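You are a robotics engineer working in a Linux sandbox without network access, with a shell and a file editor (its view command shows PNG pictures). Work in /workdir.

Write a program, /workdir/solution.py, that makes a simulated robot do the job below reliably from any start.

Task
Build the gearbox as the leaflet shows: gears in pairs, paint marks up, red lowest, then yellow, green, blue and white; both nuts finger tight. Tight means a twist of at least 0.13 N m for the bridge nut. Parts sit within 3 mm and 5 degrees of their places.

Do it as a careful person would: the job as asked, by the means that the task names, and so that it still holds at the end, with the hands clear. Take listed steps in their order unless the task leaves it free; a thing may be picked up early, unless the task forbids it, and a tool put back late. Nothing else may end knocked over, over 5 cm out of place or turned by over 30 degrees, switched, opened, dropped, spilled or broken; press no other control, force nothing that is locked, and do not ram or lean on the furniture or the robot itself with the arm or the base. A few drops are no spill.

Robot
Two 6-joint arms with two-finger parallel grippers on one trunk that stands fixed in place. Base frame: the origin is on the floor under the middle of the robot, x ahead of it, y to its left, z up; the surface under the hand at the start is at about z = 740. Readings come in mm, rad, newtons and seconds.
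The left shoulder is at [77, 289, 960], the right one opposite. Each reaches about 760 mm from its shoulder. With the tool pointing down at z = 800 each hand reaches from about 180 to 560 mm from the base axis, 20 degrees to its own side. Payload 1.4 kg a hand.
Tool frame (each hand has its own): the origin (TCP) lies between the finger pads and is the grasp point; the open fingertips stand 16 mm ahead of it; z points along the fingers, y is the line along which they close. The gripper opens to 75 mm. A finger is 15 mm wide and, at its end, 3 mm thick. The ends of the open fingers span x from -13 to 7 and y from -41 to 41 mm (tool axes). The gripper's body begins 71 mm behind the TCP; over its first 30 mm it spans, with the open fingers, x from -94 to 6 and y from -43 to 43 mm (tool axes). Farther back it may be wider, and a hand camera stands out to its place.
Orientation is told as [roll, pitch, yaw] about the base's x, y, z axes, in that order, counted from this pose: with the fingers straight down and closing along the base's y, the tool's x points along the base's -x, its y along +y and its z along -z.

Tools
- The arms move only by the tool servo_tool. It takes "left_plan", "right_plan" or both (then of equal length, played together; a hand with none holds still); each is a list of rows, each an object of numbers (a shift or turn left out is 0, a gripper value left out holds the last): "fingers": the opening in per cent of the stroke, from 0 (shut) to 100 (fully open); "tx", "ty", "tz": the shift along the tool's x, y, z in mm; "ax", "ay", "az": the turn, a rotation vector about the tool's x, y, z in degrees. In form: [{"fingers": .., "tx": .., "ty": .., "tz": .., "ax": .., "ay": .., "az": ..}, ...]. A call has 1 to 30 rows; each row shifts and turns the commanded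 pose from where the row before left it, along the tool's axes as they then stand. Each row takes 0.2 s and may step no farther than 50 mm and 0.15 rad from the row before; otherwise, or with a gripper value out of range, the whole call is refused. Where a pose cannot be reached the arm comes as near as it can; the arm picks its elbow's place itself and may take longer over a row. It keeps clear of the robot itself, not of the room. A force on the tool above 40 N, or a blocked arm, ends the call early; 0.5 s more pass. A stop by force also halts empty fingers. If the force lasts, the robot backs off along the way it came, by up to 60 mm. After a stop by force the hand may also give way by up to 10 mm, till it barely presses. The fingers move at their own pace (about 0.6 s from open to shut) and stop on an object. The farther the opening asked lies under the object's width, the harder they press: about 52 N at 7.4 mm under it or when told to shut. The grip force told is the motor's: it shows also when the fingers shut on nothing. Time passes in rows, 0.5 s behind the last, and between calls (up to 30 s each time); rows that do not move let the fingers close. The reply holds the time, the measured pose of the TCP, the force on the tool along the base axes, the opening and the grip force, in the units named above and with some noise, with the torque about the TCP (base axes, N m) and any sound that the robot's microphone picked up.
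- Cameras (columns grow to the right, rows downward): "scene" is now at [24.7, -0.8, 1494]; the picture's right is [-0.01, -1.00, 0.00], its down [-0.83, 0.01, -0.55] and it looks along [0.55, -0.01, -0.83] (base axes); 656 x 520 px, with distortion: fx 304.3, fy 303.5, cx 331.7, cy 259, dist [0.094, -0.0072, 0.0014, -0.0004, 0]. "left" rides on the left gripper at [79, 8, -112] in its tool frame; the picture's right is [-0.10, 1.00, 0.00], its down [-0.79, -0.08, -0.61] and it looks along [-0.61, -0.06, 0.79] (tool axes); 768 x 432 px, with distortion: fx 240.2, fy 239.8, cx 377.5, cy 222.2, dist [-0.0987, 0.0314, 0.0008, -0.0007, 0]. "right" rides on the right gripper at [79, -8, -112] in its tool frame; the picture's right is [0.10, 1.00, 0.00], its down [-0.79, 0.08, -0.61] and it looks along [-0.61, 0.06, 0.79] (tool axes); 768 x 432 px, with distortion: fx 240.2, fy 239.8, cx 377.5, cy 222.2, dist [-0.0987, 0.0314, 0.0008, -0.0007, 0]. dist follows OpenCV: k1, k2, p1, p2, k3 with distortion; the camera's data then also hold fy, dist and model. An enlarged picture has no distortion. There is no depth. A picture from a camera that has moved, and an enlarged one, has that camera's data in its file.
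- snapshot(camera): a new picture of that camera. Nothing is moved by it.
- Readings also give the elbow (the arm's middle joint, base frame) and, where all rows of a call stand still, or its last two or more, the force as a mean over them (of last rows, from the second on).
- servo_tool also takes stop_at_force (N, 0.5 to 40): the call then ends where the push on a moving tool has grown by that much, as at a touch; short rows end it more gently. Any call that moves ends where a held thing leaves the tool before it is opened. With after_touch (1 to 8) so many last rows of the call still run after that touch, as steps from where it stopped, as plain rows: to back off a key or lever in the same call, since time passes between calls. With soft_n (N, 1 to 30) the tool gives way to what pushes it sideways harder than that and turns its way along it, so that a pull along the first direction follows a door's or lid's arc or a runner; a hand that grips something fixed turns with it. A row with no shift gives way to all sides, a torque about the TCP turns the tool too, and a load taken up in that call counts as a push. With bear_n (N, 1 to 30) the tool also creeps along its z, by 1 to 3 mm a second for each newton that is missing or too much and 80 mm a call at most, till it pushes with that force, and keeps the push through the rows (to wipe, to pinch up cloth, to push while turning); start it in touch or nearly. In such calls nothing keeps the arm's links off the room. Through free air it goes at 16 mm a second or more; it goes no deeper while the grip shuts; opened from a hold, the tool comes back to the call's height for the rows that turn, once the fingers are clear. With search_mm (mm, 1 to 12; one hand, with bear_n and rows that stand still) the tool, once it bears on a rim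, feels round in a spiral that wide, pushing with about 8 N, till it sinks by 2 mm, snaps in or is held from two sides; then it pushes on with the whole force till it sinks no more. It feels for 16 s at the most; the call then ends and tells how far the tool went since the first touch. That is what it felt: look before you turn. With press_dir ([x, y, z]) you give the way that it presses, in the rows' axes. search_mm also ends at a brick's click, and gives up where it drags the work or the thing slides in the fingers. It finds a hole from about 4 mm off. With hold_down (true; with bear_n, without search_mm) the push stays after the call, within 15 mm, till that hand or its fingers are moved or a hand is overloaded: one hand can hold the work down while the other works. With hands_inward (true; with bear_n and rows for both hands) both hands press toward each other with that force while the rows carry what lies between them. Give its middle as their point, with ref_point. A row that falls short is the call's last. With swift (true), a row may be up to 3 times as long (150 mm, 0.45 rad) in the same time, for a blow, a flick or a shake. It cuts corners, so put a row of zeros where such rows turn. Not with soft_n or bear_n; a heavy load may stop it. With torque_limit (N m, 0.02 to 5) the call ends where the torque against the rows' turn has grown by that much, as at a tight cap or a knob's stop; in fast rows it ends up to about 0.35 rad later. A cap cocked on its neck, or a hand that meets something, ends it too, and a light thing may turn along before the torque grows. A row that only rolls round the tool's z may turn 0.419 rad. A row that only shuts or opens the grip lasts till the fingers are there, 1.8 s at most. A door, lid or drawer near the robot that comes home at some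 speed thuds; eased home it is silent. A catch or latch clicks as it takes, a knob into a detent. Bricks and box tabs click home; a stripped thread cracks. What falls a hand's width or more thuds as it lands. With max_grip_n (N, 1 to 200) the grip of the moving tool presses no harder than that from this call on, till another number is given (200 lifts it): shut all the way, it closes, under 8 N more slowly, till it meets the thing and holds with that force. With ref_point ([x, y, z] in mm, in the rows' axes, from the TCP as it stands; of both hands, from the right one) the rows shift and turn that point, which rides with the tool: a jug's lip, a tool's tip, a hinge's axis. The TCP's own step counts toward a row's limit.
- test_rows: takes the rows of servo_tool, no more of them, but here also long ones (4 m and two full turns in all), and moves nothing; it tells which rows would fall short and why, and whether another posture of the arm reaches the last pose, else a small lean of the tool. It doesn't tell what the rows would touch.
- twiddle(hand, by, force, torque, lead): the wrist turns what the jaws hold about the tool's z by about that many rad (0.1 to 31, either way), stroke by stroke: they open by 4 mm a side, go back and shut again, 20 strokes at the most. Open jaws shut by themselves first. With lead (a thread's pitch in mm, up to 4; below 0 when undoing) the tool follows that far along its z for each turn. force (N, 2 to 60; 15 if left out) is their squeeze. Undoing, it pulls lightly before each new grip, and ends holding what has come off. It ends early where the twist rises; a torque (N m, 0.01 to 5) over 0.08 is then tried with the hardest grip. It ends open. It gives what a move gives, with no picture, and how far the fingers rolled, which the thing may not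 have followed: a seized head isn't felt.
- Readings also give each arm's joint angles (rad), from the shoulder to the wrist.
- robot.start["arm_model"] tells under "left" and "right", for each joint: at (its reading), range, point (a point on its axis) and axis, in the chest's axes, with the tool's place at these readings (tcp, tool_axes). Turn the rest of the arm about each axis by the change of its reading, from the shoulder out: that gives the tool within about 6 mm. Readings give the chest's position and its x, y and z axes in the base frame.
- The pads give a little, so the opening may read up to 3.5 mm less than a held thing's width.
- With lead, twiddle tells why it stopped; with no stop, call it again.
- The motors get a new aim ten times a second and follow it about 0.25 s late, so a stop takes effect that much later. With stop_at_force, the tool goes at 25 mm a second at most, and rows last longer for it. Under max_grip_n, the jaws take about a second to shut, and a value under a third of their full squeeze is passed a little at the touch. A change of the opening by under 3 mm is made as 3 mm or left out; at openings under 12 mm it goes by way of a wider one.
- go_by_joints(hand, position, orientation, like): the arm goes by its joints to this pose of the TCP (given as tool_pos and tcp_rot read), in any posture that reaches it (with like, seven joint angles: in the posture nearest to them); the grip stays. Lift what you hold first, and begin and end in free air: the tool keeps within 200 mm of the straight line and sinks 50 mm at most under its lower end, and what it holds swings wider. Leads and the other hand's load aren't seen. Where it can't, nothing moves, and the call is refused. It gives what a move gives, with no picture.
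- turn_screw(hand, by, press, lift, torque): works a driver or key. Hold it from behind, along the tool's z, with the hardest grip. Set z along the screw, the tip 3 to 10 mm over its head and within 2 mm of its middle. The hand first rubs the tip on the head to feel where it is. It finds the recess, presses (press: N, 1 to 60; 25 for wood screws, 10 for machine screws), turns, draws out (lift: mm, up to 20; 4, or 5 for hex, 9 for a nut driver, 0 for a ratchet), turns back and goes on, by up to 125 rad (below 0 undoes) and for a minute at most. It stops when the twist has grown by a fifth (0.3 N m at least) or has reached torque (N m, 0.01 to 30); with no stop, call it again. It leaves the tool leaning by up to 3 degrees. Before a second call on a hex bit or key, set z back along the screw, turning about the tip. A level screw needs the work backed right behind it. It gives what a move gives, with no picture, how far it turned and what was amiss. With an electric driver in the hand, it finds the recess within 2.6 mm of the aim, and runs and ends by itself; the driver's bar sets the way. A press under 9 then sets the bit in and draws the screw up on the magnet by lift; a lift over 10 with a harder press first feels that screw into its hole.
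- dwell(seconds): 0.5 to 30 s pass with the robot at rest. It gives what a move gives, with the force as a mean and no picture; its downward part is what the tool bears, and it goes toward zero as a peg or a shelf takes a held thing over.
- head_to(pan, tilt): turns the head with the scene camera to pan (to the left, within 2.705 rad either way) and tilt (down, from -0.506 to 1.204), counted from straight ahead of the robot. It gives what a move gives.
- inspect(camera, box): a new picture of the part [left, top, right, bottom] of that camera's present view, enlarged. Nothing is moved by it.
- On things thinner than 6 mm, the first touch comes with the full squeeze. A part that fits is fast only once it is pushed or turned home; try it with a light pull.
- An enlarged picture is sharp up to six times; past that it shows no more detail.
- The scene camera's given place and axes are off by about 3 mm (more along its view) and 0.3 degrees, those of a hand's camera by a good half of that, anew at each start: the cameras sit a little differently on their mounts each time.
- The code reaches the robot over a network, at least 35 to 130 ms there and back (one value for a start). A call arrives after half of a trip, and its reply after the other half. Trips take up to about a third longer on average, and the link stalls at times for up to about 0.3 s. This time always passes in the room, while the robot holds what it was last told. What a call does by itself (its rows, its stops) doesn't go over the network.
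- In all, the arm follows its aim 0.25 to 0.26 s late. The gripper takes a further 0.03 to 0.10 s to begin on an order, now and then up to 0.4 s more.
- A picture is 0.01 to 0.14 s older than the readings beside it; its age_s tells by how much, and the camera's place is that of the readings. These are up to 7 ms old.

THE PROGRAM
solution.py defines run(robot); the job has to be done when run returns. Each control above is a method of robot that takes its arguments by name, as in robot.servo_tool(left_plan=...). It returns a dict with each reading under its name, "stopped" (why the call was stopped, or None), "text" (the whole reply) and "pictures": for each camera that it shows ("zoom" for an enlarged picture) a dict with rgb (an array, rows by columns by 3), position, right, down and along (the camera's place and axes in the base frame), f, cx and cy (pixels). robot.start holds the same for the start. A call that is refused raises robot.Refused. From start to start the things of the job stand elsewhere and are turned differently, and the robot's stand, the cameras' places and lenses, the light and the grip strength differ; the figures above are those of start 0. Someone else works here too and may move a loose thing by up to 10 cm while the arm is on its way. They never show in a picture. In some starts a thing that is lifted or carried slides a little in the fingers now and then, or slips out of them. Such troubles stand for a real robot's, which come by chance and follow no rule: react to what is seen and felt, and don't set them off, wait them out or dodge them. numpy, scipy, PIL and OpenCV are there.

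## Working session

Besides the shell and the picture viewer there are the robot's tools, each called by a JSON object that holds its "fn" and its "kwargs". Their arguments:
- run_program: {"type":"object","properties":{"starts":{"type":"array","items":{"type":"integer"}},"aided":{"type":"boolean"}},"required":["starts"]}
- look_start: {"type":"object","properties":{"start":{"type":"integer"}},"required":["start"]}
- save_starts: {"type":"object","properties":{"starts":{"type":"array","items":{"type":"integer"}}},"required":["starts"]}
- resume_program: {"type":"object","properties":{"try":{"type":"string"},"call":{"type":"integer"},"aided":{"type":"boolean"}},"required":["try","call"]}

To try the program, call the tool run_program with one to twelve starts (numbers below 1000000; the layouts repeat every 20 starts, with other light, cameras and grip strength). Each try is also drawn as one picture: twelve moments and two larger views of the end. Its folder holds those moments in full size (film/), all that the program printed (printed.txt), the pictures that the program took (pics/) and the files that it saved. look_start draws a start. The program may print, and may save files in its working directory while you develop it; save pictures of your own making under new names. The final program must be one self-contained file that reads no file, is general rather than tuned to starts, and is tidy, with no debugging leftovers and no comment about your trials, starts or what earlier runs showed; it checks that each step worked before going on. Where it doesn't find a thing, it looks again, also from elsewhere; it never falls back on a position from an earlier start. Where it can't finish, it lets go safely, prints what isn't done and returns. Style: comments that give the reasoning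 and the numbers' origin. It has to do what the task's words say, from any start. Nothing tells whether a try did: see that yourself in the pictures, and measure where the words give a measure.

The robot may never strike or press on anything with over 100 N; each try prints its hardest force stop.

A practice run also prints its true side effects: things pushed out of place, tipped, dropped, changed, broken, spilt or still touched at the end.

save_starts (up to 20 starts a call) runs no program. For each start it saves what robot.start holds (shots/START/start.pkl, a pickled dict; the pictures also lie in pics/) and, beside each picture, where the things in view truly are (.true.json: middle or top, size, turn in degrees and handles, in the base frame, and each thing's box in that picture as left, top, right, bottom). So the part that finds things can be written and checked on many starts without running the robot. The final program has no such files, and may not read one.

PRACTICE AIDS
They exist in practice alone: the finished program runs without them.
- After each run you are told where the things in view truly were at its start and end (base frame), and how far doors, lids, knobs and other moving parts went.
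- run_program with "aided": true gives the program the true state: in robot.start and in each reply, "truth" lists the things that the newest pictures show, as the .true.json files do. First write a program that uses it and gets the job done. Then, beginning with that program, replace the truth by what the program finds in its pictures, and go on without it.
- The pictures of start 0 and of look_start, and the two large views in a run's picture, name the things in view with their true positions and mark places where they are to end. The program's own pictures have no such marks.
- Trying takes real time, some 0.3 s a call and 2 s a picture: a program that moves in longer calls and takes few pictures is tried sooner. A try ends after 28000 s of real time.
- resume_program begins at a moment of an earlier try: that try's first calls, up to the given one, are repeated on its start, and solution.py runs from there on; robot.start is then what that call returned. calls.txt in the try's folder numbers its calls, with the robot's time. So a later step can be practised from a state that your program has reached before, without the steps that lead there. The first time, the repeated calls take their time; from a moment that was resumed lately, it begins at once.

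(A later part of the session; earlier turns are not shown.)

```bash
cd /workdir; cat src/60_bench* src/65_hand*
```

```text
# ------------------------------------------------------------------------------------------------
# The bench: the robot with what it knows of the things before it.
# ------------------------------------------------------------------------------------------------
# The base's plate and the feet of its posts, as blocks.
BASE_BLOCKS = ([(y, radius, 0, 6) for y, radius in ((0, 58), (62, 45), (-40, 42), (95, 35))]
               + [(y, radius, 0, top) for y in STUD_AT.values() for radius, top in ((27, 6), (16, 22))])
# Poses of the left hand (the right one's are mirrored): x, y, z, yaw, lean, roll.  The tour covers the
# reach in which the work is done and turns every joint widely, while neighbouring pictures still
# share most of their view.  The lookouts show the mat, also behind the gearbox.
TOUR = [(330, 250, 1000, -0.3, 0.0, 0.0), (400, 300, 995, -0.7, 0.2, 0.15),
        (480, 250, 995, -0.9, 0.45, 0.0), (510, 200, 995, -0.3, 0.5, -0.15),
        (460, 60, 1000, -0.55, 0.5, 0.0), (400, 20, 1000, 0.0, 0.35, 0.15),
        (350, 0, 995, 0.4, 0.15, 0.0), (330, 100, 1060, -0.2, 0.3, -0.2),
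        (260, 150, 1000, -0.6, -0.1, 0.0), (270, 40, 900, 0.0, 0.1, 0.1),
        (290, 120, 860, -0.4, 0.4, 0.0), (280, 280, 860, -0.2, 0.1, -0.2),
        (300, 380, 900, -0.8, 0.3, 0.2), (300, 350, 1000, 0.2, 0.0, 0.0)]
LOOKOUTS = [(490, 230, 975, -0.9, 0.3, 0.0), (440, 150, 975, 0.5, 0.2, 0.0)]


def mirrored(arm, x, y, z, yaw, lean, roll):
    return vec(x, arm.side * y, z), tool_axes(arm.side * yaw, lean) @ turn(vec(arm.side * roll, 0, 0))


def line_through(small, large):
    """The base's axes, from a point on its thin side and one on its thick side."""
    return turn(np.arctan2(large[0] - small[0], small[1] - large[1]) * UP)


class Bench:
    def __init__(self, robot):
        self.robot, self.kit = robot, Kit()
        self.arms, self.cups, self.spots, self.calibrated = [], [], [], False

    # -- where things are
    def base(self):
        """The base's pose by its studs: its place by the better seen, its line by both."""
        R = line_through(*(stud.pose.p for stud in self.kit.studs))
        stud = min(self.kit.studs, key=lambda stud: np.trace(stud.pose.cov[:3, :3]))
        return Pose(stud.pose.p - R @ vec(0, stud.station, stud.height), R)

    def seat(self, part):
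        """The pose that a part is to have in the gearbox."""
        base = self.base()
        below, level = (part.onto.pose.p, part.onto.level) if part.onto else (base.p, MAT)
        return Pose(below + (part.level - level) * UP, base.R)

    def cylinders(self, *without):
        found = [(0, 0, 1000, MAT - 15), *self.cups]         # the table, told low: the fingers may come near it
        if self.kit.studs[0].pose:
            found += cylinders_of(BASE_BLOCKS, self.base())
        for part in self.kit.parts:
            if part.pose and part not in without:
                found += cylinders_of(part.blocks, part.pose)
        return np.array(found)

    # -- moving about
    def around(self, arm):
        """What an arm has to keep clear of, and the cargo that it has to keep clear."""
        if not arm.held:
            return self.cylinders(), EMPTY
        return self.cylinders(arm.held.part), placed(points_of(arm.held.part), arm.held.pose.p, arm.held.pose.R)

    def travel(self, arm, p, R, opening=None, learn=0.6):
        """Takes the hand, and what it holds, to a pose by a free way."""
        arm.follow(route(arm, p, R, max(arm.gap, opening or 0), *self.around(arm)), opening, learn)

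    def park(self, arm):
        self.travel(arm, *arm.parking, learn=0.0)
        arm.anchor()

    # -- looking round
    def in_sight(self, view, point, *without):
        """Whether no other known thing stands at a point, or between it and a camera."""
        return distance(spheres_along(point - 4 * UP, view.pos, 2, 4), self.cylinders(*without)) > 0

    def still_there(self, part, tiles):
        """False unless a part shows where it was, or is hidden there."""
        if part.pose is None:
            return False
        view = min(tiles, key=lambda tile: abs(np.mean(tile[1][2:]) - part.pose.p[1]))[0]
        if not part.placed and not self.in_sight(view, part.pose.p, part):
            return True
        pose = fit(part.outline(), view, Pose(part.pose.p, part.pose.R, (2.5, 2.5, 0.3), 0.005, 0.03))
        self.dev.append('%.2f' % likeness(part, view, pose))  # DEV
        return likeness(part, view, pose) > 0.25

    def looks(self):
        """Tiles of the whole table, from one place after another."""
        yield scene_tiles(self.robot, 2, 3)
        yield scene_tiles(self.robot, 2, 3, 0.35, 0.85)
        for arm in self.arms if self.calibrated else ():
            tiles = []
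            for lookout in LOOKOUTS:
                self.travel(arm, *mirrored(arm, *lookout), opening=STROKE)
                tiles += hand_tiles(arm)
            self.park(arm)
            yield tiles

    def find_base(self, marks, tiles):
        """Finds the base by its two bearings or shafts, and puts all that is on it there."""
        for (small, _), (large, _) in product(*(search(mark, tiles) for mark in marks)):
            if abs(norm((small.p - large.p)[:2]) - SHAFT_AT[THIN]) < 3:
                R = line_through(small.p, large.p)
                for part in self.kit.parts:
                    if part.placed:
                        part.pose = Pose(at_height(large.p + part.station * R[:, 1], part.level), R, 3)
                note('base found', large.p, np.degrees(yaw_of(R)))  # DEV
                return True
        return False

    def survey(self):
        """Makes sure that the base and the loose parts are where they were, for someone may move them,
        and looks for those that are not; a part that is not found has no pose.  The arms are parked."""
        marks = [shaft if shaft.placed else shaft.onto for shaft in self.kit.shafts]
        loose = [part for part in self.kit.order if not part.placed]
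        tiles, looks = scene_tiles(self.robot, 1, 2), self.looks()
        self.dev = []  # DEV
        gone = [part for part in marks + loose if not self.still_there(part, tiles)]
        note('there', ' '.join(self.dev), 'gone', [part.name for part in gone][:4])  # DEV
        adrift = any(mark in gone for mark in marks)
        for part in loose:
            part.pose = None if part in gone else part.pose
        while (adrift or not all(part.pose for part in loose)) and (tiles := next(looks, None)):
            adrift = adrift and not self.find_base(marks, tiles)
            for part in loose:
                if marks[0].pose and not part.pose:
                    part.pose = next((pose for pose, view in search(part, tiles) if self.in_sight(view, pose.p)), None)
                    if self.calibrated: note('found', part.name, part.pose and part.pose.p)  # DEV
        if not marks[0].pose:
            raise Trouble("the base is not to be found")

    # -- getting ready
    def prepare(self):
        """Finds the parts, and calibrates the arms."""
        self.arms = [Arm(self.robot, name) for name in ("left", "right")]
        for arm in self.arms:
            arm.anchor()
        self.survey()
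        self.cups = [(*shaft.pose.p[:2], 17, MAT + 21) for shaft in self.kit.shafts if shaft.pose]
        self.spots = [at_height(ring.pose.p, MAT) for ring in self.kit.rings if ring.pose]     # sure to be on the mat
        shots = [shot for arm in self.arms for shot in self.tour(arm)]
        adjust_bundle(shots, *match_corners([view for _, _, view in shots]))
        self.level_frame(shots)
        self.calibrated = True

    def tour(self, arm):
        """Takes an arm round its tour and returns its shots.  As yet the hand may be 20 mm from where
        it is reckoned, so the low poses are raised till they have ample room."""
        shots = []
        for p, R in (mirrored(arm, *pose) for pose in TOUR):
            while p[2] < 980 and clearance(arm, arm.poses_to(p, R, 20), STROKE, self.cylinders(), bend=0.3) < 30:
                p = p + 20 * UP
                note('tour raised', p)  # DEV
            arm.go(p, R, step=35)
            view = arm.look()
            shots.append((arm, arm.posture, view))
        self.park(arm)
        return shots

    def move_frame(self, shift, R):
        for arm in self.arms:
            arm.links = arm.links.moved(shift, R)
            arm.moved_to(arm.posture.q)
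            arm.goal = arm.p, arm.R

    def level_frame(self, shots):
        """Turns and shifts the arms' common frame, which the bundle adjustment leaves up to some degrees
        off, so that the gears lie where the survey has them: on a level mat."""
        # The TCP's readings are right to some millimetres, which is good enough to find the gears by.
        self.move_frame(*rigid_fit([arm.tool_pose(posture)[0] for arm, posture, _ in shots],
                                   [arm.chain.pose(posture.q)[0] for arm, posture, _ in shots]))
        seen = {}
        for arm in self.arms:
            for lookout in LOOKOUTS:
                self.travel(arm, *mirrored(arm, *lookout))
                for gear in self.kit.gears:
                    if gear.pose and arm.side * gear.pose.p[1] > 0 and arm.sees(gear.pose.p):
                        prior = seen.get(gear, Pose(gear.pose.p, shift=(7, 7, 4))).loosened(0.5, 0.01)
                        pose, view = observe(arm, gear.shape, prior)
                        note(gear.name, '%.2f' % likeness(gear, view, pose, True), pose.p - gear.pose.p, np.degrees(turn_of(pose.R)))  # DEV
                        if likeness(gear, view, pose, by_teeth=True) > 0.3:
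                            seen[gear] = pose
            self.park(arm)
        if len(seen) < 5:
            raise Trouble("the hand cameras show too few gears to level the frame by")
        shift, R = rigid_fit([pose.p for pose in seen.values()], [gear.pose.p for gear in seen])
        self.move_frame(shift, R)
        note('level', np.degrees(turn_of(R)), np.array([shift + R @ pose.p - gear.pose.p for gear, pose in seen.items()]).T)  # DEV


# ------------------------------------------------------------------------------------------------
# Taking hold of a part and bringing it somewhere.
# ------------------------------------------------------------------------------------------------
FINGER_CORNER = vec(7, 0, 16)       # the fingertips' lowest point when the tool leans forward
LEANS = (0.15, 0.25, 0.35, 0.45, 0.55, 0.65, 0.8)
HOVER = 35.0                        # from this high over its grip the camera sees a part well
ROOMY = 12.0                        # clearance beyond which nothing is gained


class Held:
    """A part in the fingers, its pose in the tool's axes, and these axes as they were when it was taken."""

    def __init__(self, part, pose, taken):
        self.part, self.pose, self.taken = part, pose, taken

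    def tool_for(self, point, R):
        """The tool pose, as near as may be to the axes R, that has the part upright at a point."""
        R = swing(R @ self.pose.axis, UP) @ R
        return point - R @ self.pose.p, R


def grip_pose(part, R, point):
    """Where the tool goes to take an upright part with its top at a point: the fingertips' corner as
    deep as the part allows, and 4 mm before its axis, so that the pads meet it over their height."""
    return point - (part.depth - 0.3) * UP - R @ FINGER_CORNER + 4 * unit(R[:, 0] * [1, 1, 0]), R


def upright_grip(part, R):
    """A function of a part's pose that gives the grip with these axes, turned to a nut's flats."""
    to_flats = lambda pose: wrap(yaw_of(pose.R) - yaw_of(R), part.shape.period) if part.shape.period else 0
    return lambda pose: grip_pose(part, turn(to_flats(pose) * UP) @ R, pose.p)


def best_yaw(arm, yaws, poses_at, gap, cylinders, sight=None):
    """The first of these yaws at which the poses leave ample room, else the roomiest.  From the
    first pose, no post may stand between the camera and the point in `sight`."""
    best = (-np.inf, yaws[0])
    for yaw in yaws:
        poses = poses_at(yaw)
        room = min(clearance(arm, poses, gap, cylinders), ROOMY)
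        if sight is not None:
            eye = poses[0][0] + poses[0][1] @ arm.mount[0]
            tall = cylinders[(cylinders[:, 3] > SHOULDER) & (np.linalg.norm(cylinders[:, :2] - sight[:2], axis=1) > 20)]
            room -= 8 * (distance(spheres_along(eye, sight, 15), tall) < 0)
        best = max(best, (room, yaw), key=lambda b: b[0])
        if room == ROOMY:
            break
    return best


def yaws_round(yaw, part=None):
    """Yaws to try, the nearest to this one first.  A nut can only be taken by its flats."""
    if part is None or not part.shape.period:
        return yaw + np.array(sorted(np.arange(-5, 6) * 0.25, key=abs))
    first = wrap(yaw_of(part.pose.R) - yaw, part.shape.period)
    return yaw + np.array(sorted(first + part.shape.period * np.arange(-1, 2), key=abs))


def column(pose, heights):
    return [(pose[0] + height * UP, pose[1]) for height in heights]


def approach(arm, part, lean, others, target=None, heights=(HOVER, 15, 0)):
    """The room that an arm has, and the tool's axes, for taking an upright part where it stands, or
    for holding it at these heights over a target."""
    point, gap = (part.pose.p, part.width + 16) if target is None else (target, part.width + 10)
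    room, yaw = best_yaw(arm, yaws_round(arm.bearing_of(point), part if target is None else None),
                         lambda yaw: column(grip_pose(part, tool_axes(yaw, lean), point), heights),
                         gap, others, at_height(point, BEARING_TOP))
    return room, tool_axes(yaw, lean)


def plan(bench, part, target, heights):
    """An arm, and the tool's axes for taking a part and for holding it at these heights over a
    target.  Both have the same lean, the least that reaches, so that the part stays upright."""
    options, others = [], bench.cylinders(part)
    for lean, arm in product(LEANS, bench.arms):
        room, R = approach(arm, part, lean, others, target, heights)
        if room >= 0:
            room_to_take, R_pick = approach(arm, part, lean, others)
            room = min(room, room_to_take)
        if room >= 0:
            options.append((room - 10 * lean, arm, R_pick, R))
        if room > 6:
            break
    if not options:
        raise Trouble(f"no hand has room and reach for the {part.name}")
    best = max(options, key=lambda option: option[0])  # DEV
    note('plan', best[1].name, '%.1f' % best[0], 'lean %.2f' % np.arccos(-best[2][2, 2]), 'yaws', np.array([yaw_of(R) for R in best[2:]]))  # DEV
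    return max(options, key=lambda option: option[0])[1:]


def observe_held(arm, part, pose, swings):
    """Where a held part is.  The ends of a long one are looked at one by one, the nearer first."""
    ends = [(part.shape, np.zeros(3), np.eye(3))]
    if part.shape is BRIDGE_SHAPE:
        ends = [(BRIDGE_END, vec(0, y, 0), turn(np.pi * (y > 0) * UP)) for y in STUD_AT.values()]
        ends.sort(key=lambda end: pose.point(end[1]) @ arm.R[:, 2])
    elif part.height == SHAFT_LENGTH:
        ends.append((shaft_foot_shape(part.bore, 60), -SHAFT_LENGTH * UP, np.eye(3)))
    supports = []
    for shape, origin, R in ends:
        pose = observe(arm, shape, pose.at(origin, R), np.outer(swings, arm.R[:, 1]))[0].at(-origin @ R, R.T)
        supports.append(pose.support)
        pose, swings = pose.loosened(0.15, 0.01), (0,)
    pose.support = min(supports[0], 2 * supports[-1])        # the far end is harder to see
    return pose


def check_hold(arm):
    """Measures how the part lies in the fingers: it may have slid, or swung about the closing line."""
    held, arm.held = arm.held, None          # it does not hide itself
    part, tries = held.part, []
    for slide, swings in ((1.0, (0,)), (4.0, (0, -0.15, 0.15, -0.3, 0.3)), (8.0, (0, -0.2, 0.2, -0.45, 0.45))):
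        prior = Pose(held.pose.point(part.middle), held.pose.R, (slide, 1.0, slide), 0.012, 0.02)
        prior.cov[4, 4] += (0.03 * slide) ** 2
        tries.append(observe_held(arm, part, prior.at(-part.middle).moved(arm.p, arm.R), swings))
        if tries[-1].support > 0.5:
            break
    arm.held, pose = held, max(tries, key=lambda pose: pose.support).seen_from(arm.p, arm.R)
    if pose.support < 0.25:
        raise Trouble(f"the {part.name} does not lie in the fingers as it should")
    note('held', held.part.name, pose.p - held.pose.p, np.degrees(turn_of(pose.R @ held.pose.R.T)), 'gap', arm.gap)  # DEV
    held.pose = pose


def as_gripped(part, pose):
    """The pose (tool axes) that the pads bring a part into: its flanks flat on them, and midway."""
    period = np.pi if part.shape.period > np.pi else part.shape.period
    closing = pose.R[1]                      # the closing line in the part's axes
    angle = np.arctan2(closing[1], closing[0])
    if period:                               # a bar's flanks face its x, a nut's corners do
        angle -= wrap(angle - (period < np.pi) * period / 2, period)
    pose = pose.at(part.middle).moved(np.zeros(3), np.eye(3))
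    pose.R = swing(pose.R @ heading(angle), vec(0, 1, 0)) @ pose.R
    pose.p[1] = 0
    return pose.at(-part.middle)


def pick(bench, arm, part, grip, lift, opening=None):
    """Looks at a part from close by, takes it and lifts it; `grip` gives the tool's pose for it."""
    opening = opening or part.width + 16
    bench.travel(arm, *column(grip(part.pose), [HOVER])[0], opening=opening)
    p, R = grip(sight(arm, part, Pose(part.pose.p, part.pose.R, (5, 5, 1), 0.012, 0.04)))
    if clearance(arm, column((p, R), (10, 0)), opening, bench.cylinders(part), bend=0.55) < -4:
        raise Trouble(f"the hand has no room to take the {part.name} where it now stands")
    arm.go(p + 10 * UP, R, step=8, learn=0.6)
    arm.go(p, step=4)
    if arm.p[2] > p[2] + 1:
        arm.go(p - 0.5 * UP, learn=0.6)
    st(arm, 'at')  # DEV
    arm.set_fingers(0)
    if not part.width - 4 < arm.gap < part.width + 1.5:
        raise Trouble(f"the fingers did not get hold of the {part.name}")
    arm.held, arm.posture.load = Held(part, as_gripped(part, part.pose.seen_from(arm.p, arm.R)), R), part.mass
    arm.go(p + lift * UP, step=8, learn=0.3)
    check_hold(arm)


def vantage(bench, arm, point, R, sights):
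    """The tool pose, as near as may be to that which holds the part at this point, from which the
    camera sees all of the points in `sights` past the part."""
    lens, (shift, axes) = copy(arm.lens), arm.true_mount()
    ahead, aside = unit(-R[:, 0] * [1, 1, 0]), R[:, 1]
    steps = np.array(list(product(range(-60, 61, 10), range(-70, 71, 10), range(0, 51, 10))), float)
    for step in steps[np.argsort(np.linalg.norm(steps, axis=1), kind="stable")]:
        p, R = arm.held.tool_for(point + step @ [ahead, aside, UP], R)
        lens.pos, lens.R, lens.hand = p + R @ shift, R @ axes, (p, R, arm.gap, arm.held)
        if (lens.inside(lens.project(sights), 15).all() and not behind_hand(lens, sights).any()
                and clearance(arm, [(p, R)], arm.gap, *bench.around(arm)) > 8):
            note('vantage', step)  # DEV
            return p, R
    raise Trouble(f"the camera cannot see past the {arm.held.part.name}")


def misses(arm):
    """How far the held part's leads are from where the last move was to bring them."""
    leads = arm.held.pose.point(arm.held.part.leads)
    return arm.p + leads @ arm.R.T - arm.goal[0] - leads @ arm.goal[1].T


def line_up(arm, point, R, high, low):
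    """Brings the held part upright over a point.  Each move lands about half a millimetre off at
    random, so it tries till one lands well, a little lower each time, which keeps the joints'
    friction as it will be on the way down."""
    for height in np.linspace(high, low, 7):
        arm.go(*arm.held.tool_for(point + height * UP, R), step=8, learn=0.6)
        off = np.linalg.norm(misses(arm)[:, :2], axis=1).max()
        if off < 0.7:
            break
    note('line_up %.1f at %.0f' % (off, height))  # DEV


def lower(arm, point, R, step):
    """Takes the held part down to a point; returns by how much it stayed above it."""
    arm.go(*arm.held.tool_for(point, R), step=step)
    st(arm, 'lower')  # DEV
    return misses(arm)[:, 2].max()


def feel(arm, radius):
    """Takes a part that bears on a rim round a spiral, so that it finds its way in."""
    (p, R), t = arm.goal, np.linspace(0, 1, 24)
    arm.follow([(p + offset, R) for offset in (*(radius * np.sqrt(t)[:, None] * heading(6 * np.pi * t)), 0)])
    st(arm, 'feel')  # DEV


def release(arm, rise):
    """Opens the fingers a little, and takes the hand up and away."""
    part, arm.held, arm.posture.load = arm.held.part, None, 0.0
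    arm.set_fingers(part.width + 10)
    arm.go(*arm.goal)
    arm.go(arm.goal[0] + rise * UP, step=12)


def free_spots(bench, part):
    """Where the part's top would be on those of the known spots of the mat that have room for it."""
    others, cloud = bench.cylinders(part), points_of(part)
    points = [spot + part.height * UP for spot in bench.spots]
    return [point for point in points if distance(placed(cloud, point, np.eye(3)), others) > 8]


def set_down(bench, arm, point, R):
    """Stands the held part on the mat, or a shaft in its cup."""
    part = arm.held.part
    bench.travel(arm, *arm.held.tool_for(point + HOVER * UP, R))
    lower(arm, point + 6 * UP, R, 6)
    if lower(arm, point - 1.5 * UP, R, 2) > 10:
        feel(arm, 5)
    part.pose = Pose(point, turn(yaw_of(arm.R @ arm.held.pose.R) * UP))
    release(arm, HOVER)
```

```bash
cd /workdir; cat src/70_steps* src/75_nuts* src/90_job*
```

```text
# ------------------------------------------------------------------------------------------------
# The leaflet's steps.  Each returns the arm that did it, with its hand just over the part.
# ------------------------------------------------------------------------------------------------
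def sight_fixed(arm, part, shape=None):
    """Measures a part of the gearbox anew: the base is loose, and each arm errs in its own way."""
    return sight(arm, part, Pose(at_height(part.pose.p, part.level), shift=(3.5, 3.5, 1), tilt=0.008), shape)


def halo(point, radius):
    return point + radius * heading(np.arange(8) * np.pi / 4)


def nudges(R):
    """Offsets for repeated tries: a camera errs most along its line of sight."""
    return np.outer((0, 0, 2, -2, 3.5), unit(R[:, 0] * [1, 1, 0]))


def set_shaft(bench, shaft):
    """Stands a shaft in its bearing, 25 mm deep."""
    over = lambda height: shaft.onto.pose.p + (SHAFT_LENGTH + height) * UP
    arm, R_pick, R = plan(bench, shaft, over(0), (35, 0, -26))
    pick(bench, arm, shaft, upright_grip(shaft, R_pick), lift=45)
    for nudge in nudges(R):
        bench.travel(arm, *arm.held.tool_for(over(38), R))
        sight(arm, shaft.onto, Pose(at_height(shaft.onto.pose.p, BEARING_TOP), shift=(4, 4, 0.5), tilt=0.005))
        check_hold(arm)
        line_up(arm, over(0) + nudge, R, 12, 5)
        if lower(arm, over(-13) + nudge, R, 3) < 8:
            break
        arm.go(*arm.held.tool_for(over(38), R), step=8)
        check_hold(arm)
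    else:
        raise Trouble(f"the {shaft.name} does not enter its bearing")
    lower(arm, over(-25), R, 4)
    release(arm, 50)
    return arm


def thread_ring(bench, ring):
    """Puts a collar, gear or sleeve onto its shaft."""
    shaft = ring.onto
    # Heights of the ring's top over the shaft's: where it clears the studs, and where it is let go
    # to slide the rest of the way, since the gripper's body would come down on the shafts and posts.
    high, low = ring.height + 22, max(ring.level + 1 - SHAFT_TOP, -50)
    arm, R_pick, R = plan(bench, ring, shaft.pose.p, (high, 0, low))
    pick(bench, arm, ring, upright_grip(ring, R_pick), lift=25)
    for nudge in nudges(R):
        bench.travel(arm, *vantage(bench, arm, shaft.pose.p + high * UP, R, halo(shaft.pose.p, shaft.bore + 4)))
        top = sight_fixed(arm, shaft).p
        check_hold(arm)
        arm.go(*arm.held.tool_for(top + (high - 4) * UP, R), step=15, learn=0.6)
        line_up(arm, top + nudge, R, ring.height + 11, ring.height + 4)
        if lower(arm, top + nudge + max(low, ring.height - 18) * UP, R, 3) < 11:
            break
        arm.go(*arm.held.tool_for(top + high * UP, R), step=8)
    else:
        raise Trouble(f"the {ring.name} does not go onto its shaft")
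    lower(arm, top + low * UP, R, 8)
    release(arm, ring.height + 12 - low)
    return arm


def bar_grip(pose, way, lean, skew=0.0):
    """Where the tool goes to take the bridge across its middle, facing its small bush (way 1) or
    its large one (-1).  The jaws turn it into line with a hand that comes askew."""
    x, y, _ = way * pose.R[:, 1]
    R = tool_axes(np.arctan2(y, x) + skew, lean)
    return pose.point(BRIDGE_MIDDLE - 10.7 * UP) - R @ FINGER_CORNER, R


def skew_opening(skew):
    """The pads touch the bridge over 18 mm; 5 mm are left free on each side."""
    return (BRIDGE_SIZE[0] + 18 * abs(np.sin(skew))) / np.cos(skew) + 10


def plan_bridge(bench, seat):
    """An arm and a grip that reach both the bridge and its seat, with as little skew as will do."""
    bridge, options = bench.kit.bridge, []
    others = bench.cylinders(bridge)
    for arm, lean in product(bench.arms, (0.55, 0.65, 0.75)):
        # The hand comes from its own side; the wrist cannot turn it round.
        way = 1 if arm.side * seat.R[1, 1] < 0 else -1
        if clearance(arm, column(bar_grip(seat, way, lean), (50, 0)), 54, others) < 0:
            continue
        for skew in np.arange(-0.45, 0.46, 0.075):
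            turned = bridge.pose.at(BRIDGE_MIDDLE)
            turned.R = turn(skew * UP) @ turned.R
            room = min(ROOMY, distance(placed(points_of(bridge), turned.point(-BRIDGE_MIDDLE), turned.R), others),
                       clearance(arm, column(bar_grip(bridge.pose, way, lean, skew), (HOVER, 15, 0)),
                                 skew_opening(skew), others))
            options.append((room - 20 * abs(skew) - 3 * lean, room, arm, way, lean, skew))
    if not options or max(option[1] for option in options) < 0:
        raise Trouble("no hand has room and reach for the bridge")
    note('plan', max(options, key=lambda option: option[0]))  # DEV
    return max((option for option in options if option[1] >= 0), key=lambda option: option[0])[2:]


def lower_bridge(arm, seat, height):
    """Sends the bridge to this height over its seat; returns at what height its higher end is seen."""
    lower(arm, seat.p + height * UP, seat.R @ arm.held.pose.R.T, 3)
    check_hold(arm)
    leads = arm.held.part.leads
    note('height', (arm.held.pose.moved(arm.p, arm.R).point(leads) - seat.point(leads))[:, 2])  # DEV
    return np.max((arm.held.pose.moved(arm.p, arm.R).point(leads) - seat.point(leads))[:, 2])


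def set_bridge(bench, bridge):
    """Lays the bridge over the studs and shafts."""
    seat, rise = bench.seat(bridge), STUD_TOP - SHOULDER
    arm, way, lean, skew = plan_bridge(bench, seat)
    pick(bench, arm, bridge, lambda pose: bar_grip(pose, way, lean, skew), 35, skew_opening(skew))
    axes = lambda: seat.R @ arm.held.pose.R.T
    for _ in range(4):
        tips = np.vstack([halo(stud.pose.p, 10) for stud in bench.kit.studs])
        bench.travel(arm, *vantage(bench, arm, seat.p + (rise + 18) * UP, axes(), tips))
        for stud in bench.kit.studs:
            sight_fixed(arm, stud)
        note('studs apart', norm(bench.kit.studs[0].pose.p - bench.kit.studs[1].pose.p))  # DEV
        seat = bench.seat(bridge)
        check_hold(arm)
        arm.go(*arm.held.tool_for(seat.p + (rise + 16) * UP, axes()), step=15, learn=0.6)
        line_up(arm, seat.p, axes(), rise + 11, rise + 4)
        # It has to pass the studs' tips freely.  The shafts may lean and bind in the bushes; the soft
        # arm pushes with some 0.3 N for each mm that it is sent under the seat.
        if lower_bridge(arm, seat, rise - 9) < rise - 4 and any(
                lower_bridge(arm, seat, height) < 2.5 for height in (-3, -15, -28)):
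            break
        arm.go(*arm.held.tool_for(seat.p + (rise + 18) * UP, axes()), step=5)
    else:
        raise Trouble("the bridge does not go onto its seat")
    arm.go(*arm.held.tool_for(seat.p, axes()), step=5)
    release(arm, HOVER)
    return arm


# ------------------------------------------------------------------------------------------------
# The nuts.  At the studs' height the wrist cannot point straight down, which twiddle would need, so
# the leaning hand swings round the stud, a third of a turn at a time.
# ------------------------------------------------------------------------------------------------
SWING = 2 * np.pi / 3 + 0.1      # with a little to spare, so that each stroke finds a pair of flats
NUT_TRAVEL = 9.0                 # from where the threads meet to the bridge
# Stops on torque count what lies beyond the joints' friction.  0.13 N m is asked; the jaws would be
# wedged open by the nut's corners at about 0.6.
TOUCH_TORQUE, TIGHT_TORQUE = 0.15, 0.35


def plan_strokes(bench, nut):
    """An arm, the least lean at which it can swing round a stud, and the yaw where a swing begins."""
    others, yaws = bench.cylinders(nut), np.arange(-2.2, 2.21, 0.1)
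    span = int(np.ceil(SWING / 0.1)) + 3
    for lean, arm in product(LEANS, bench.arms):
        free = [clearance(arm, column(grip_pose(nut, tool_axes(yaw, lean), nut.onto.pose.p), (25, -3)),
                          nut.width + 10, others) > 2 for yaw in yaws]
        middles = yaws[np.convolve(free, np.ones(span), "same") == span]
        if len(middles):
            note('plan', arm.name, lean, np.degrees(middles[[0, -1]]))  # DEV
            return arm, lean, np.median(middles) + SWING / 2
    raise Trouble("no hand can swing round the stud")


def pass_over(bench, nut, taker, lean):
    """Has the other hand bring a nut to a spot where the taker reaches it."""
    others = bench.cylinders(nut)
    for point in sorted(free_spots(bench, nut), key=lambda point: abs(point[1])):
        if approach(taker, nut, lean, others, point)[0] > 6:
            arm, R_pick, R = plan(bench, nut, point, (HOVER, 0))
            pick(bench, arm, nut, upright_grip(nut, R_pick), lift=25)
            set_down(bench, arm, point, R)
            return bench.park(arm)
    raise Trouble(f"there is no spot to pass the {nut.name} over")


def start_nut(bench, nut):
    """Puts a nut on the tip of its stud, which goes 6 mm into it before the threads meet."""
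    stud, (arm, lean, yaw) = nut.onto, plan_strokes(bench, nut)
    if approach(arm, nut, lean, bench.cylinders(nut))[0] < 0:
        pass_over(bench, nut, arm, lean)
    room, R_pick = approach(arm, nut, lean, bench.cylinders(nut))
    if room < 0:
        raise Trouble(f"the {arm.name} hand has no room to take the {nut.name}")
    pick(bench, arm, nut, upright_grip(nut, R_pick), lift=25)
    R = tool_axes(yaw - 0.1, lean)
    for nudge in nudges(R) / 2:
        bench.travel(arm, *vantage(bench, arm, stud.pose.p + 25 * UP, R, halo(stud.pose.p, 8)))
        top = sight_fixed(arm, stud, STUD_TIP).p
        check_hold(arm)
        arm.go(*arm.held.tool_for(top + 25 * UP, R), step=15, learn=0.6)
        line_up(arm, top + nudge + NUT_HEIGHT * UP, R, 9, 3)
        if lower(arm, top + nudge + 4 * UP, R, 2) > 4.5:
            feel(arm, 2)
        check_hold(arm)
        pose = arm.held.pose.moved(arm.p, arm.R)
        note('nut on', pose.p - top, np.degrees(turn_of(pose.R)))  # DEV
        if pose.p[2] < top[2] + NUT_HEIGHT - 4 and pose.axis[2] > np.cos(0.1):
            break
        arm.go(*arm.held.tool_for(top + 25 * UP, R), step=5)
    else:
        raise Trouble(f"the {nut.name} does not go onto its stud")
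    release(arm, 20)
    return arm


def stroke(arm, nut, lean, last, torque, pace):
    """Turns the gripped nut clockwise to this yaw of the hand, at `pace` rad a row, bearing down a
    little.  Returns how far the hand got, and whether the torque stopped it."""
    first = yaw_of(arm.goal[1])
    count = min(int((first - last) / pace) + 1, 24)          # one call: each has its own zero torque
    turns = min(first - last, count * pace) * np.arange(1, count + 1) / count
    stopped = False
    try:
        arm.follow([grip_pose(nut, tool_axes(first - angle, lean), nut.pose.p - (1 + PITCH * angle / (2 * np.pi)) * UP)
                    for angle in turns], torque_limit=torque)
    except Trouble as trouble:
        stopped = "torque" in str(trouble)
    angle = first - yaw_of(arm.R)
    nut.pose = Pose(nut.pose.p - PITCH * angle / (2 * np.pi) * UP, turn(-angle * UP) @ nut.pose.R)
    note('stroke %.0f' % np.degrees(angle), arm.torque, arm.gap, arm.reply['stopped'])  # DEV
    return angle, stopped


def regrip(arm, nut, lean, yaw):
    """Swings the open hand back round a nut on its stud to this yaw, and takes it by the next flats."""
    def swing_back():
        first, last = yaw_of(arm.goal[1]), yaw - (yaw - yaw_of(nut.pose.R)) % nut.shape.period
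        arm.follow([grip_pose(nut, tool_axes(first + t * (last - first), lean), nut.pose.p)
                    for t in eased(int(abs(last - first) / 0.12) + 1)], learn=0.5)

    swing_back()
    p, _ = grip_pose(nut, arm.goal[1], sight(arm, nut, Pose(nut.pose.p, nut.pose.R, 1.5, 0.03, 0.1)).p)
    if abs(wrap(yaw_of(nut.pose.R) - yaw_of(arm.R), nut.shape.period)) > 0.12:
        swing_back()
    else:
        arm.goal = p, arm.goal[1]
    arm.settle(2)
    arm.set_fingers(0)
    if not nut.width - 4 < arm.gap < nut.width + 3:
        raise Trouble(f"the fingers did not get hold of the {nut.name}")


def tighten(bench, nut):
    """Screws a nut down its stud, and tightens it."""
    arm, lean, yaw = plan_strokes(bench, nut)
    R = tool_axes(yaw - 0.5, lean)
    bench.travel(arm, *grip_pose(nut, R, nut.pose.p + 20 * UP), opening=nut.width + 10)
    arm.go(*grip_pose(nut, R, sight(arm, nut, Pose(nut.pose.p, nut.pose.R, 2.5, 0.02, 0.1)).p), step=5, learn=0.6)
    # The way down takes 18 strokes.  Once the nut has touched, slow strokes tighten it, till one is
    # stopped by the torque after hardly more than the pads' and the wrist's give.
    seat, touched = bench.seat(nut).p[2], False
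    for _ in range(36):
        regrip(arm, nut, lean, yaw)
        note('nut', nut.pose.p - nut.onto.pose.p, np.degrees(turn_of(nut.pose.R)))  # DEV
        slow = touched and nut.pose.p[2] < seat + 3
        angle, stopped = stroke(arm, nut, lean, yaw - SWING, *((TIGHT_TORQUE, 0.03) if slow else (TOUCH_TORQUE, 0.1)))
        arm.set_fingers(nut.width + 10)
        if slow and stopped and angle < 0.6:
            break
        touched = slow or stopped
    else:
        raise Trouble(f"the {nut.name} does not get tight")
    arm.go(arm.goal[0] + HOVER * UP, step=10)
    bench.park(arm)


# ------------------------------------------------------------------------------------------------
# The job, with its checks, and what is done when a step goes wrong.
# ------------------------------------------------------------------------------------------------
ATTEMPTS = 6


def check_place(bench, arm, part):
    """Makes sure by sight that a part sits in its place; a nut may be anywhere on the thread."""
    part.pose, is_nut = bench.seat(part), part in bench.kit.nuts
    play, spins = (NUT_TRAVEL / 2, np.arange(-2, 4) * np.pi / 18) if is_nut else (0.0, [0.0])
    prior = Pose(part.pose.p + play * UP, part.pose.R, (2, 2, 1.5 + play / 2), 0.015, 0.5 if is_nut else 0.02)
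    pose = sight(arm, part, prior, part.seated, np.outer(spins, UP))
    note('seated', pose.p - bench.seat(part).p, np.degrees(turn_of(pose.R)))  # DEV
    if abs(pose.p[2] - prior.p[2]) > 3 + play:
        raise Trouble(f"the {part.name} does not sit down in its place")
    part.placed = True


def build(bench, part):
    kit = bench.kit
    if not part.placed:
        bench.survey()
        if not part.pose:
            raise Trouble(f"the {part.name} is not to be found")
        put = (set_shaft if part in kit.shafts else thread_ring if part in kit.rings
               else start_nut if part in kit.nuts else set_bridge)
        arm = put(bench, part)
        check_place(bench, arm, part)
        bench.park(arm)
    if part in kit.nuts:
        tighten(bench, part)


def withdraw(bench, arm):
    """Gets a hand out of the work, and what it still holds back to where it was taken."""
    arm.rest()
    arm.goal = arm.p, arm.R
    if arm.held and arm.gap < arm.held.part.width - 4:
        arm.held, arm.posture.load = None, 0.0
    if not arm.held:
        if norm(arm.p - arm.parking[0]) < 40:
            return arm.anchor()
        arm.set_fingers(arm.gap + 10)
    # Straight up till all is clear; toward the shoulder as well where the arm is too short for that.
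    ways = (arm.p + up * UP - back * heading(arm.bearing_of(arm.p)) for back in (0, 25) for up in range(25, 151, 25))
    arm.go(next((p for p in ways if clearance(arm, [(p, arm.R)], arm.gap, *bench.around(arm), bend=0.4) > 8),
                arm.p + 25 * UP), step=8)
    if arm.held:
        set_down(bench, arm, arm.held.part.pose.p, arm.held.taken)
    bench.park(arm)


def overlook(bench, point):
    """Takes the nearer hand over a point of the gearbox, and returns its arm."""
    point = at_height(point, STUD_TOP + HOVER)
    arm = min(bench.arms, key=lambda arm: norm(arm.parking[0] - point))
    for lean in LEANS:
        room, yaw = best_yaw(arm, yaws_round(arm.bearing_of(point)), lambda yaw: [(point, tool_axes(yaw, lean))],
                             STROKE, bench.cylinders(), at_height(point, BEARING_TOP))
        if room > 6:
            bench.travel(arm, point, tool_axes(yaw, lean), opening=STROKE)
            return arm
    raise Trouble("no hand can look at the gearbox")


def recover(bench, part):
    """Clears the hands away after a trouble.  A part that was lost near its place may have got there."""
    place = bench.seat(part).point(part.middle) if bench.calibrated else None
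    arrived = bench.calibrated and any(norm((arm.p - place)[:2]) < 80 for arm in bench.arms)
    for arm in bench.arms:
        withdraw(bench, arm)
    if arrived or bench.calibrated and not part.pose:
        part.placed, arm = False, overlook(bench, place)
        try:
            check_place(bench, arm, part)
        except Trouble:
            part.pose = None
        bench.park(arm)


def let_go(bench, arm):
    """Leaves the work for good.  What cannot be put back is lowered till it rests on something."""
    with suppress(Trouble):
        withdraw(bench, arm)
    if arm.held:
        with suppress(Trouble):
            while arm.p[2] < arm.goal[0][2] + 6 and arm.goal[0][2] > MAT:
                arm.go(arm.goal[0] - 8 * UP, step=4)
        with suppress(Trouble):
            release(arm, HOVER)


def run(robot):
    work(Bench(robot))


def work(bench, first=0):
    for index, part in enumerate(bench.kit.order):
        if index < first: continue  # DEV
        for attempt in range(ATTEMPTS):
            note('==', index, part.name, '%.0f' % time.process_time())  # DEV
            checkpoint(bench, 'cp')  # DEV
            try:
                if attempt:
                    recover(bench, part)
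                if not bench.calibrated:
                    bench.prepare()
                build(bench, part)
                break
            except Trouble as trouble:
                note('TROUBLE', trouble, [(arm.p, arm.gap) for arm in bench.arms], part.pose and part.pose.p)  # DEV
                print(f"{part.name}: {trouble}"[:110])
        else:
            for arm in bench.arms:
                let_go(bench, arm)
            print("Not done:", ", ".join(part.name for part in bench.kit.order[index:]))
            return
    print("The gearbox is built, and both nuts are tight.")
```

```bash
cd /workdir; cat finder.py dev.py build.py ed.py t46.py t47.py off.py
```

```text
def table_grid(area, step, z):
    x, y = np.mgrid[area[0]:area[1]:step, area[2]:area[3]:step]
    return np.dstack([x, y, np.full_like(x, z)])


def changes(before, after):
    """The patches of the table, as points 1.5 mm apart, that look different in two sets of tiles."""
    grid = table_grid(TABLE, 1.5, MAT + 12)
    differs = np.zeros(grid.shape, np.float32)
    for (old, (x0, x1, y0, y1)), (new, _) in zip(before, after):
        within = np.all((grid[..., :2] >= (x0, y0)) & (grid[..., :2] < (x1, y1)), -1)
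        differs[within] = new.colours(grid[within]) - old.colours(grid[within])
    differs = cv2.GaussianBlur(np.abs(cv2.GaussianBlur(differs, (0, 0), 1)).max(2), (0, 0), 4)
    count, patch = cv2.connectedComponents(np.uint8(differs > 14))
    return [grid[patch == i] for i in range(1, count)]


def leanings(step, most):
    """Turns that lean the upright every way by up to `most`, about `step` apart."""
    return [turn(tilt * axis) for tilt in np.linspace(0, most, round(most / step) + 1)
            for axis in heading(np.linspace(0, 2 * np.pi, int(2 * np.pi * np.sin(tilt) / step) + 1, endpoint=False))]


def shaken(shape, view, p, R, reach, angle):
    """The best of many poses within so much of a shift and a turn from p, R: its score, p and R."""
    rng = np.random.default_rng(0)
    shifts, spins = rng.uniform(-1, 1, (2, 1500, 3)) * vec(reach, angle)[:, None, None]
    score = edge_scores(shape, view, p, R, shifts, max(0.6 * reach * view.scale(p), 1), spins)
    best, pivot = score.argmax(), visible_edges(shape, view, p, R)[0].mean(0)
    return score[best], pivot + shifts[best] + turn(spins[best]) @ (p - pivot), turn(spins[best]) @ R


def search_fallen(part, view, patch):
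    """Where a picture shows a part, lying any way, in a patch of the table: (likeness, pose) of the best few."""
    shape, round_part = part.whole, part.whole.round_part()
    centre, body = -part.height / 2 * UP, points_of(part)[:, :3]
    long = part.height == SHAFT_LENGTH
    step, spacing = (3.0, 0.09) if long else (1.5, 0.22)
    patch = patch[np.all(np.round((patch[:, :2] - TABLE[::2]) / 1.5) % (step / 1.5) == 0, 1)]
    middle, rays = patch.mean(0), patch - view.pos
    # Seen edge-on a gear fits any line, and seen end-on a shaft fits any ring.
    facing = lambda R: R[:, 2] @ unit(view.pos - middle)
    turns = [R for R in leanings(spacing, np.pi if part.teeth or shape is NUT_SHAPE else np.pi / 2)
             if not (part.teeth and abs(facing(R)) < 0.45 or long and abs(facing(R)) > 0.8)]
    tinted = lambda p, R: 0.7 if part.teeth and facing(R) < 0 else np.mean(
        tint_likeness(view.colours(p[..., None, :] + part.mark[::3] @ R.T), part.tint), -1)
    # First its circles, for each way that its axis may point, with its lowest point on the mat.
    scores, origins, rough = [], [], []
    for R in turns:
        z = MAT - ((body - centre) @ R[2]).min()
        places = view.pos + rays * ((z - view.pos[2]) / rays[:, 2:]) - R @ centre
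        origins.append(places)
        scores.append(edge_scores(round_part, view, places.mean(0), R, places - places.mean(0), step * view.scale(middle))
                      * (0.3 + tinted(places, R)))
    # Then all its edges, round the likeliest of these poses.
    scores, origins = np.array(scores), np.array(origins)
    for _ in range(NH):
        i, at = np.unravel_index(scores.argmax(), scores.shape)
        scores[i, np.linalg.norm(patch - patch[at], axis=1) < 4 * step] = -1
        for spin in np.arange(0, shape.period or 0.1, 0.25):
            score, p, R = shaken(shape, view, origins[i, at], turns[i] @ turn(spin * UP), step, 0.7 * spacing)
            rough.append((score * (0.3 + tinted(p, R)), p, R))
    found = []
    for _, p, R in sorted(rough, key=lambda r: -r[0])[:12]:
        _, p, R = shaken(shape, view, p, R, 0.6 * step, 0.3 * spacing)
        prior, ray = Pose(p + R @ centre, R, 0.7, 0.08, 0.05), unit(p - view.pos)
        prior.cov[:3, :3] += np.outer(ray, ray) * 8 ** 2
        pose = refined(shape, view, prior.at(-centre), p, R)
        pose = refined(shape, view, prior.at(-centre), pose.p, pose.R)
        rounds = fit(round_part, view, Pose(pose.p, pose.R, 0.3)).support
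        found.append((np.sqrt(pose.support * rounds * tinted(pose.p, pose.R)), pose))
    return found
NH=120
import pickle, time, os
def save(name,obj): pickle.dump(obj,open(name+'.pkl','wb'))
np.set_printoptions(precision=2,suppress=True,linewidth=170)
def dump_arms(arms):
    return {a.name:{k:v for k,v in a.__dict__.items() if k not in('robot',)} for a in arms}
def load_arms(robot,d):
    out=[]
    for h in ('left','right'):
        a=Arm.__new__(Arm);a.__dict__.update(d[h]);a.robot=robot;a.read(robot.start) if h+'_tool_pos' in robot.start else None;out.append(a)
    return out
import io
class _P(pickle.Pickler):
    def persistent_id(s,o):
        if type(o).__name__=='Robot' or type(o).__name__=='Spy': return 'robot'
    def reducer_override(s,o):
        if isinstance(o,type) or not (type(o).__name__ in globals() and globals()[type(o).__name__] is type(o)) or type(o).__module__.split('.')[0] in('numpy','scipy'): return NotImplemented
        d=dict(o.__dict__)
        if type(o).__name__=='View': d.pop('image')
        return (dict,(),None,None,iter([('__cls__',type(o).__name__),('d',d)]))
def save(name,obj):
    with open(name+'.pkl','wb') as f: _P(f).dump(obj)
def restore(path,robot=None):
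    u=pickle.Unpickler(open(path,'rb'));u.persistent_load=lambda i:robot;memo={}
    def conv(o):
        if id(o) in memo: return memo[id(o)]
        if isinstance(o,dict) and '__cls__' in o:
            c=globals()[o['__cls__']];n=c.__new__(c);memo[id(o)]=n
            n.__dict__.update({k:conv(v) for k,v in o['d'].items()})
            if o['__cls__']=='View': n.image=n.rgb.astype(np.float32)
            return n
        if isinstance(o,dict): return {k:conv(v) for k,v in o.items()}
        if isinstance(o,(list,tuple)): return type(o)(conv(v) for v in o)
        return o
    o=u.load();return conv(o)
def cube(c,r): return np.array(c)+r*np.array([[i,j,k] for i in(-1,1) for j in(-1,1) for k in(-1,1)])
def overlay(v,items,s=1.0,text=''):
    im=v.rgb[...,::-1].copy()
    for shape,pose in items:
        for u in visible_edges(shape,v,pose.p,pose.R)[1]: cv2.circle(im,tuple(np.int32(np.round(u*16))),16,(255,0,255),-1,cv2.LINE_AA,4)
    if s!=1: im=cv2.resize(im,None,fx=s,fy=s,interpolation=cv2.INTER_AREA)
    cv2.putText(im,text,(3,14),0,0.5,(0,255,0));return im
def rim_misses(shape,v,pose):
    out=[]
    for rim in shape.rims:
        one=Shape([rim],shape.tubes,silhouettes=False);P,u,n,f=visible_edges(one,v,pose.p,pose.R)
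        if len(P)<8: out.append(np.nan);continue
        m,c=nearest_edges(v,u,n,f,max(.4*v.scale(pose.p),1.3))
        ctr=pose.point([0,sum(rim[3:]),rim[1]]);k=np.sum((v.project(P+0.01*unit(P-ctr))-u)*n,1)/0.01
        w=c*k*k;out.append(np.sum(c*k*m)/w.sum())
    return np.array(out)

_N=[0]
def note(*a):
    with open('log.txt','a') as f: print(*a,file=f)
_observe=observe
def observe(arm,shape,prior,turns=((0,0,0),)):
    pose,view=_observe(arm,shape,prior,turns);_N[0]+=1
    os.makedirs('obs',exist_ok=True)
    cv2.imwrite('obs/%03d.jpg'%_N[0],overlay(view,[(shape,pose)],0.5,'%d %.2f'%(_N[0],pose.support)))
    if os.path.exists('/workdir/KEEP'): save('obs/%03d'%_N[0],(shape,prior,turns,view,pose))
    note('  obs',_N[0],'%.2f'%pose.support,pose.p,'d',pose.p-prior.p,np.degrees(turn_of(pose.R)),'t %.0f'%arm.reply['clock'])
    return pose,view
def st(a,t=''): note('  ',t,'err',a.p-a.goal[0],'rot',np.degrees(turn_of(a.R@a.goal[1].T)),'F',a.force,'gap',a.gap)
def checkpoint(bench,name):
    t=bench.robot.dwell(seconds=0.5)['clock']
    if name=='cp': name='cp%d'%t
    save(name,bench);note('checkpoint',name)
def trace():
    old=Arm.play
    def play(a,rows,**o):
        try: old(a,rows,**o)
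        finally:
            extra=[l for l in a.reply['text'].split('\n') if not l.startswith(('right_','left_','chest','head','clock'))]
            note('     play',len(rows),'q',np.round(a.posture.q,2),'bias',np.round(1e3*a.bias),'err',a.p-a.goal[0],'F',a.force,a.gap,extra)
    Arm.play=play

def carry_on(robot,path,first,trouble=False):
    b=restore(path,robot)
    for a in b.arms: a.read(robot.start)
    if trouble: recover(b,b.kit.order[first])
    work(b,first)

def resume(robot,path):
    b=restore(path,robot)
    for a in b.arms: a.read(robot.start)
    return b
def drop(b,part,where,yaw,lean,roll=0.0):
    """dev: takes a part and lets it fall with the hand turned so"""
    if part is b.kit.bridge:
        arm,way,l,skew=plan_bridge(b,b.seat(part));pick(b,arm,part,lambda pose:bar_grip(pose,way,l,skew),35,skew_opening(skew));R=turn(yaw*UP)@arm.goal[1]@turn(vec(roll,lean,0))
    else:
        arm,Rp,R=plan(b,part,part.pose.p,(HOVER,0))
        pick(b,arm,part,upright_grip(part,Rp),lift=45)
        R=tool_axes(arm.bearing_of(where)+yaw,lean)@turn(vec(0,0,roll))
    b.travel(arm,where,R)
    arm.held=None;arm.posture.load=0.0;part.pose=None
    arm.set_fingers(75);arm.go(arm.p+30*UP)
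    b.park(arm)
import sys,glob
def lib(upto=99):
    return ''.join(open(f).read() for f in sorted(glob.glob('/workdir/src/*.py')) if int(f.split('/')[-1][:2])<=upto)
if __name__=='__main__':
    open('/workdir/lib.py','w').write(lib())
    if len(sys.argv)>1: open('/workdir/solution.py','w').write(lib()+'\n'+open('/workdir/dev.py').read()+'\n'+open(sys.argv[1]).read())
def sub(f,a,b,n=1):
    f='/workdir/src/'+[x for x in __import__('os').listdir('/workdir/src') if x.startswith(f)][0]
    s=open(f).read();assert s.count(a)>=1,(f,a);open(f,'w').write(s.replace(a,b) if n==0 else s.replace(a,b,n))
def redef(f,name,text):
    """replace a top-level def/class by name"""
    import re
    f='/workdir/src/'+[x for x in __import__('os').listdir('/workdir/src') if x.startswith(f)][0]
    s=open(f).read();m=re.search(r'^(def|class) '+name+r'\b',s,re.M);assert m,name
    e=re.search(r'\n\n\n(?=\S)',s[m.start():]);end=m.start()+e.start()+1 if e else len(s)
    open(f,'w').write(s[:m.start()]+text.strip('\n')+'\n'+s[end:])
exec(open('off.py').read())
exec(open('finder.py').read())
O=restore('runs/042_start42/over.pkl');K=Kit();N={p.name:p for p in K.parts};ims=[]
for name,(p,view,_,_) in O.items():
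    part=N[name];t0=time.process_time();G=table_grid(TABLE,1.5,MAT+12).reshape(-1,3)
    patch=G[np.linalg.norm(G-p-[5,3,0],axis=1)<(60 if name=='thick shaft' else 45 if part.teeth else 25)]
    res=sorted(search_fallen(part,view,patch),key=lambda r:-r[0])
    print(name,'%.1fs'%(time.process_time()-t0),' | '.join('%.2f %.2f %s %.0f'%(v,pose.support,np.round(pose.point(-part.height/2*UP)).astype(int),np.degrees(np.arccos(pose.axis[2]))) for v,pose in res[:4]))
    ims.append(overlay(view,[(part.whole,res[0][1])],0.6))
grid(ims,4)
exec(open('off.py').read())
from scipy.spatial import cKDTree
b=restore('runs/040_start42/cp842.pkl');G,T=b.arms
def margin(arm,p,R):
    q=arm.links_for(p,R)
    if q is None: return -1
    return min((q-arm.chain.limits[:,0]).min(),(arm.chain.limits[:,1]-q).min(),q[2]-0.5)
def apart(a,c): return (np.linalg.norm(a[:,None,:3]-c[:,:3],axis=2)-a[:,3:]-c[:,3]).min()
PAD=vec(1,0,11)
cases={'flip.15':(np.pi,.15,-13,71,19),'flip.5':(np.pi,.5,-13,39,19),'shaft+':(np.pi/2,.3,-77,17,155),'shaft-':(-np.pi/2,.3,-77,17,155),'nut+':(1.78,.4,-12,22,13),'nut-':(-1.78,.4,-12,22,13),'ring+':(np.pi/2,.4,-6,28,12),'ring-':(-np.pi/2,.4,-6,28,12)}
N={p.name:p for p in b.kit.parts};parts={'flip':N['red bright gear'],'shaf':N['thin shaft'],'nut+':N['nut by the thin shaft'],'nut-':N['nut by the thin shaft'],'ring':N['thin sleeve']}
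print(' '*20,*['%9s'%c for c in cases])
for M in (vec(380,0,1000),vec(450,0,1020)):
  for el,az in ((0,0),(0.45,0),(0.9,0),(0,-.5),(0.45,-.5),(0.45,.5),(0.9,-.7)):
    m=vec(np.sin(az)*np.cos(el),-np.cos(az)*np.cos(el),np.sin(el));S=swing(UP,m);row=[]
    for name,(tilt,lean,waist,gap,h) in cases.items():
        part=parts[name[:4]];Rp=turn(vec(0,tilt,0));R=tool_axes(0,lean)      # + : top points away from the robot
        H=Pose(np.zeros(3),Rp).seen_from(Rp@(waist*UP)-R@PAD,R)
        gs=[];ts=[]
        for s in np.arange(16)*np.pi/8:
            Rg=S@turn(s*UP)@H.R.T;pg=M-Rg@H.p;k=margin(G,pg,Rg)
            if k>0: gs.append((k,placed(hand_spheres(gap,1),pg,Rg)))
            p,Rt=grip_pose(part,tool_axes(s,0.55),np.zeros(3));p,Rt=M+S@p,S@Rt;k=min(margin(T,p,Rt),margin(T,p+35*m,Rt))
            if k>0: ts.append((k,placed(hand_spheres(round(part.width+16),-1),p,Rt)))
        best=max([(min(d:=apart(a,c),8)+15*min(k1,k2,.4),d,min(k1,k2)) for k1,a in gs for k2,c in ts],default=(0,0,0))
        row.append('%4.0f/%4.2f'%best[1:])
    print('%4d el%.2f az%5.2f'%(M[0],el,az),' ',*row)
exec(open('/workdir/lib.py').read()+open('/workdir/dev.py').read())
import glob,json,sys
from plot import *
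def bgr(v): return (v.rgb if hasattr(v,'rgb') else np.clip(v,0,255).astype(np.uint8))[...,::-1].copy()
def last(name): return sorted(glob.glob('/workdir/runs/*/'+name))[-1]
TRUE={t['name']:t for t in json.load(open('/workdir/shots/0/pics/000_scene.true.json'))['things']}
def draw(im,v,P,col=(255,0,255),closed=False,s=1):
    uv=(v.project(P)+0.5)*s-0.5
    cv2.polylines(im,[np.int32(np.round(uv.reshape(-1,2)*16))],closed,col,1,cv2.LINE_AA,4)
def circ(c,r,n=60): return np.array(c,float)+r*heading(np.linspace(0,2*np.pi,n))
```

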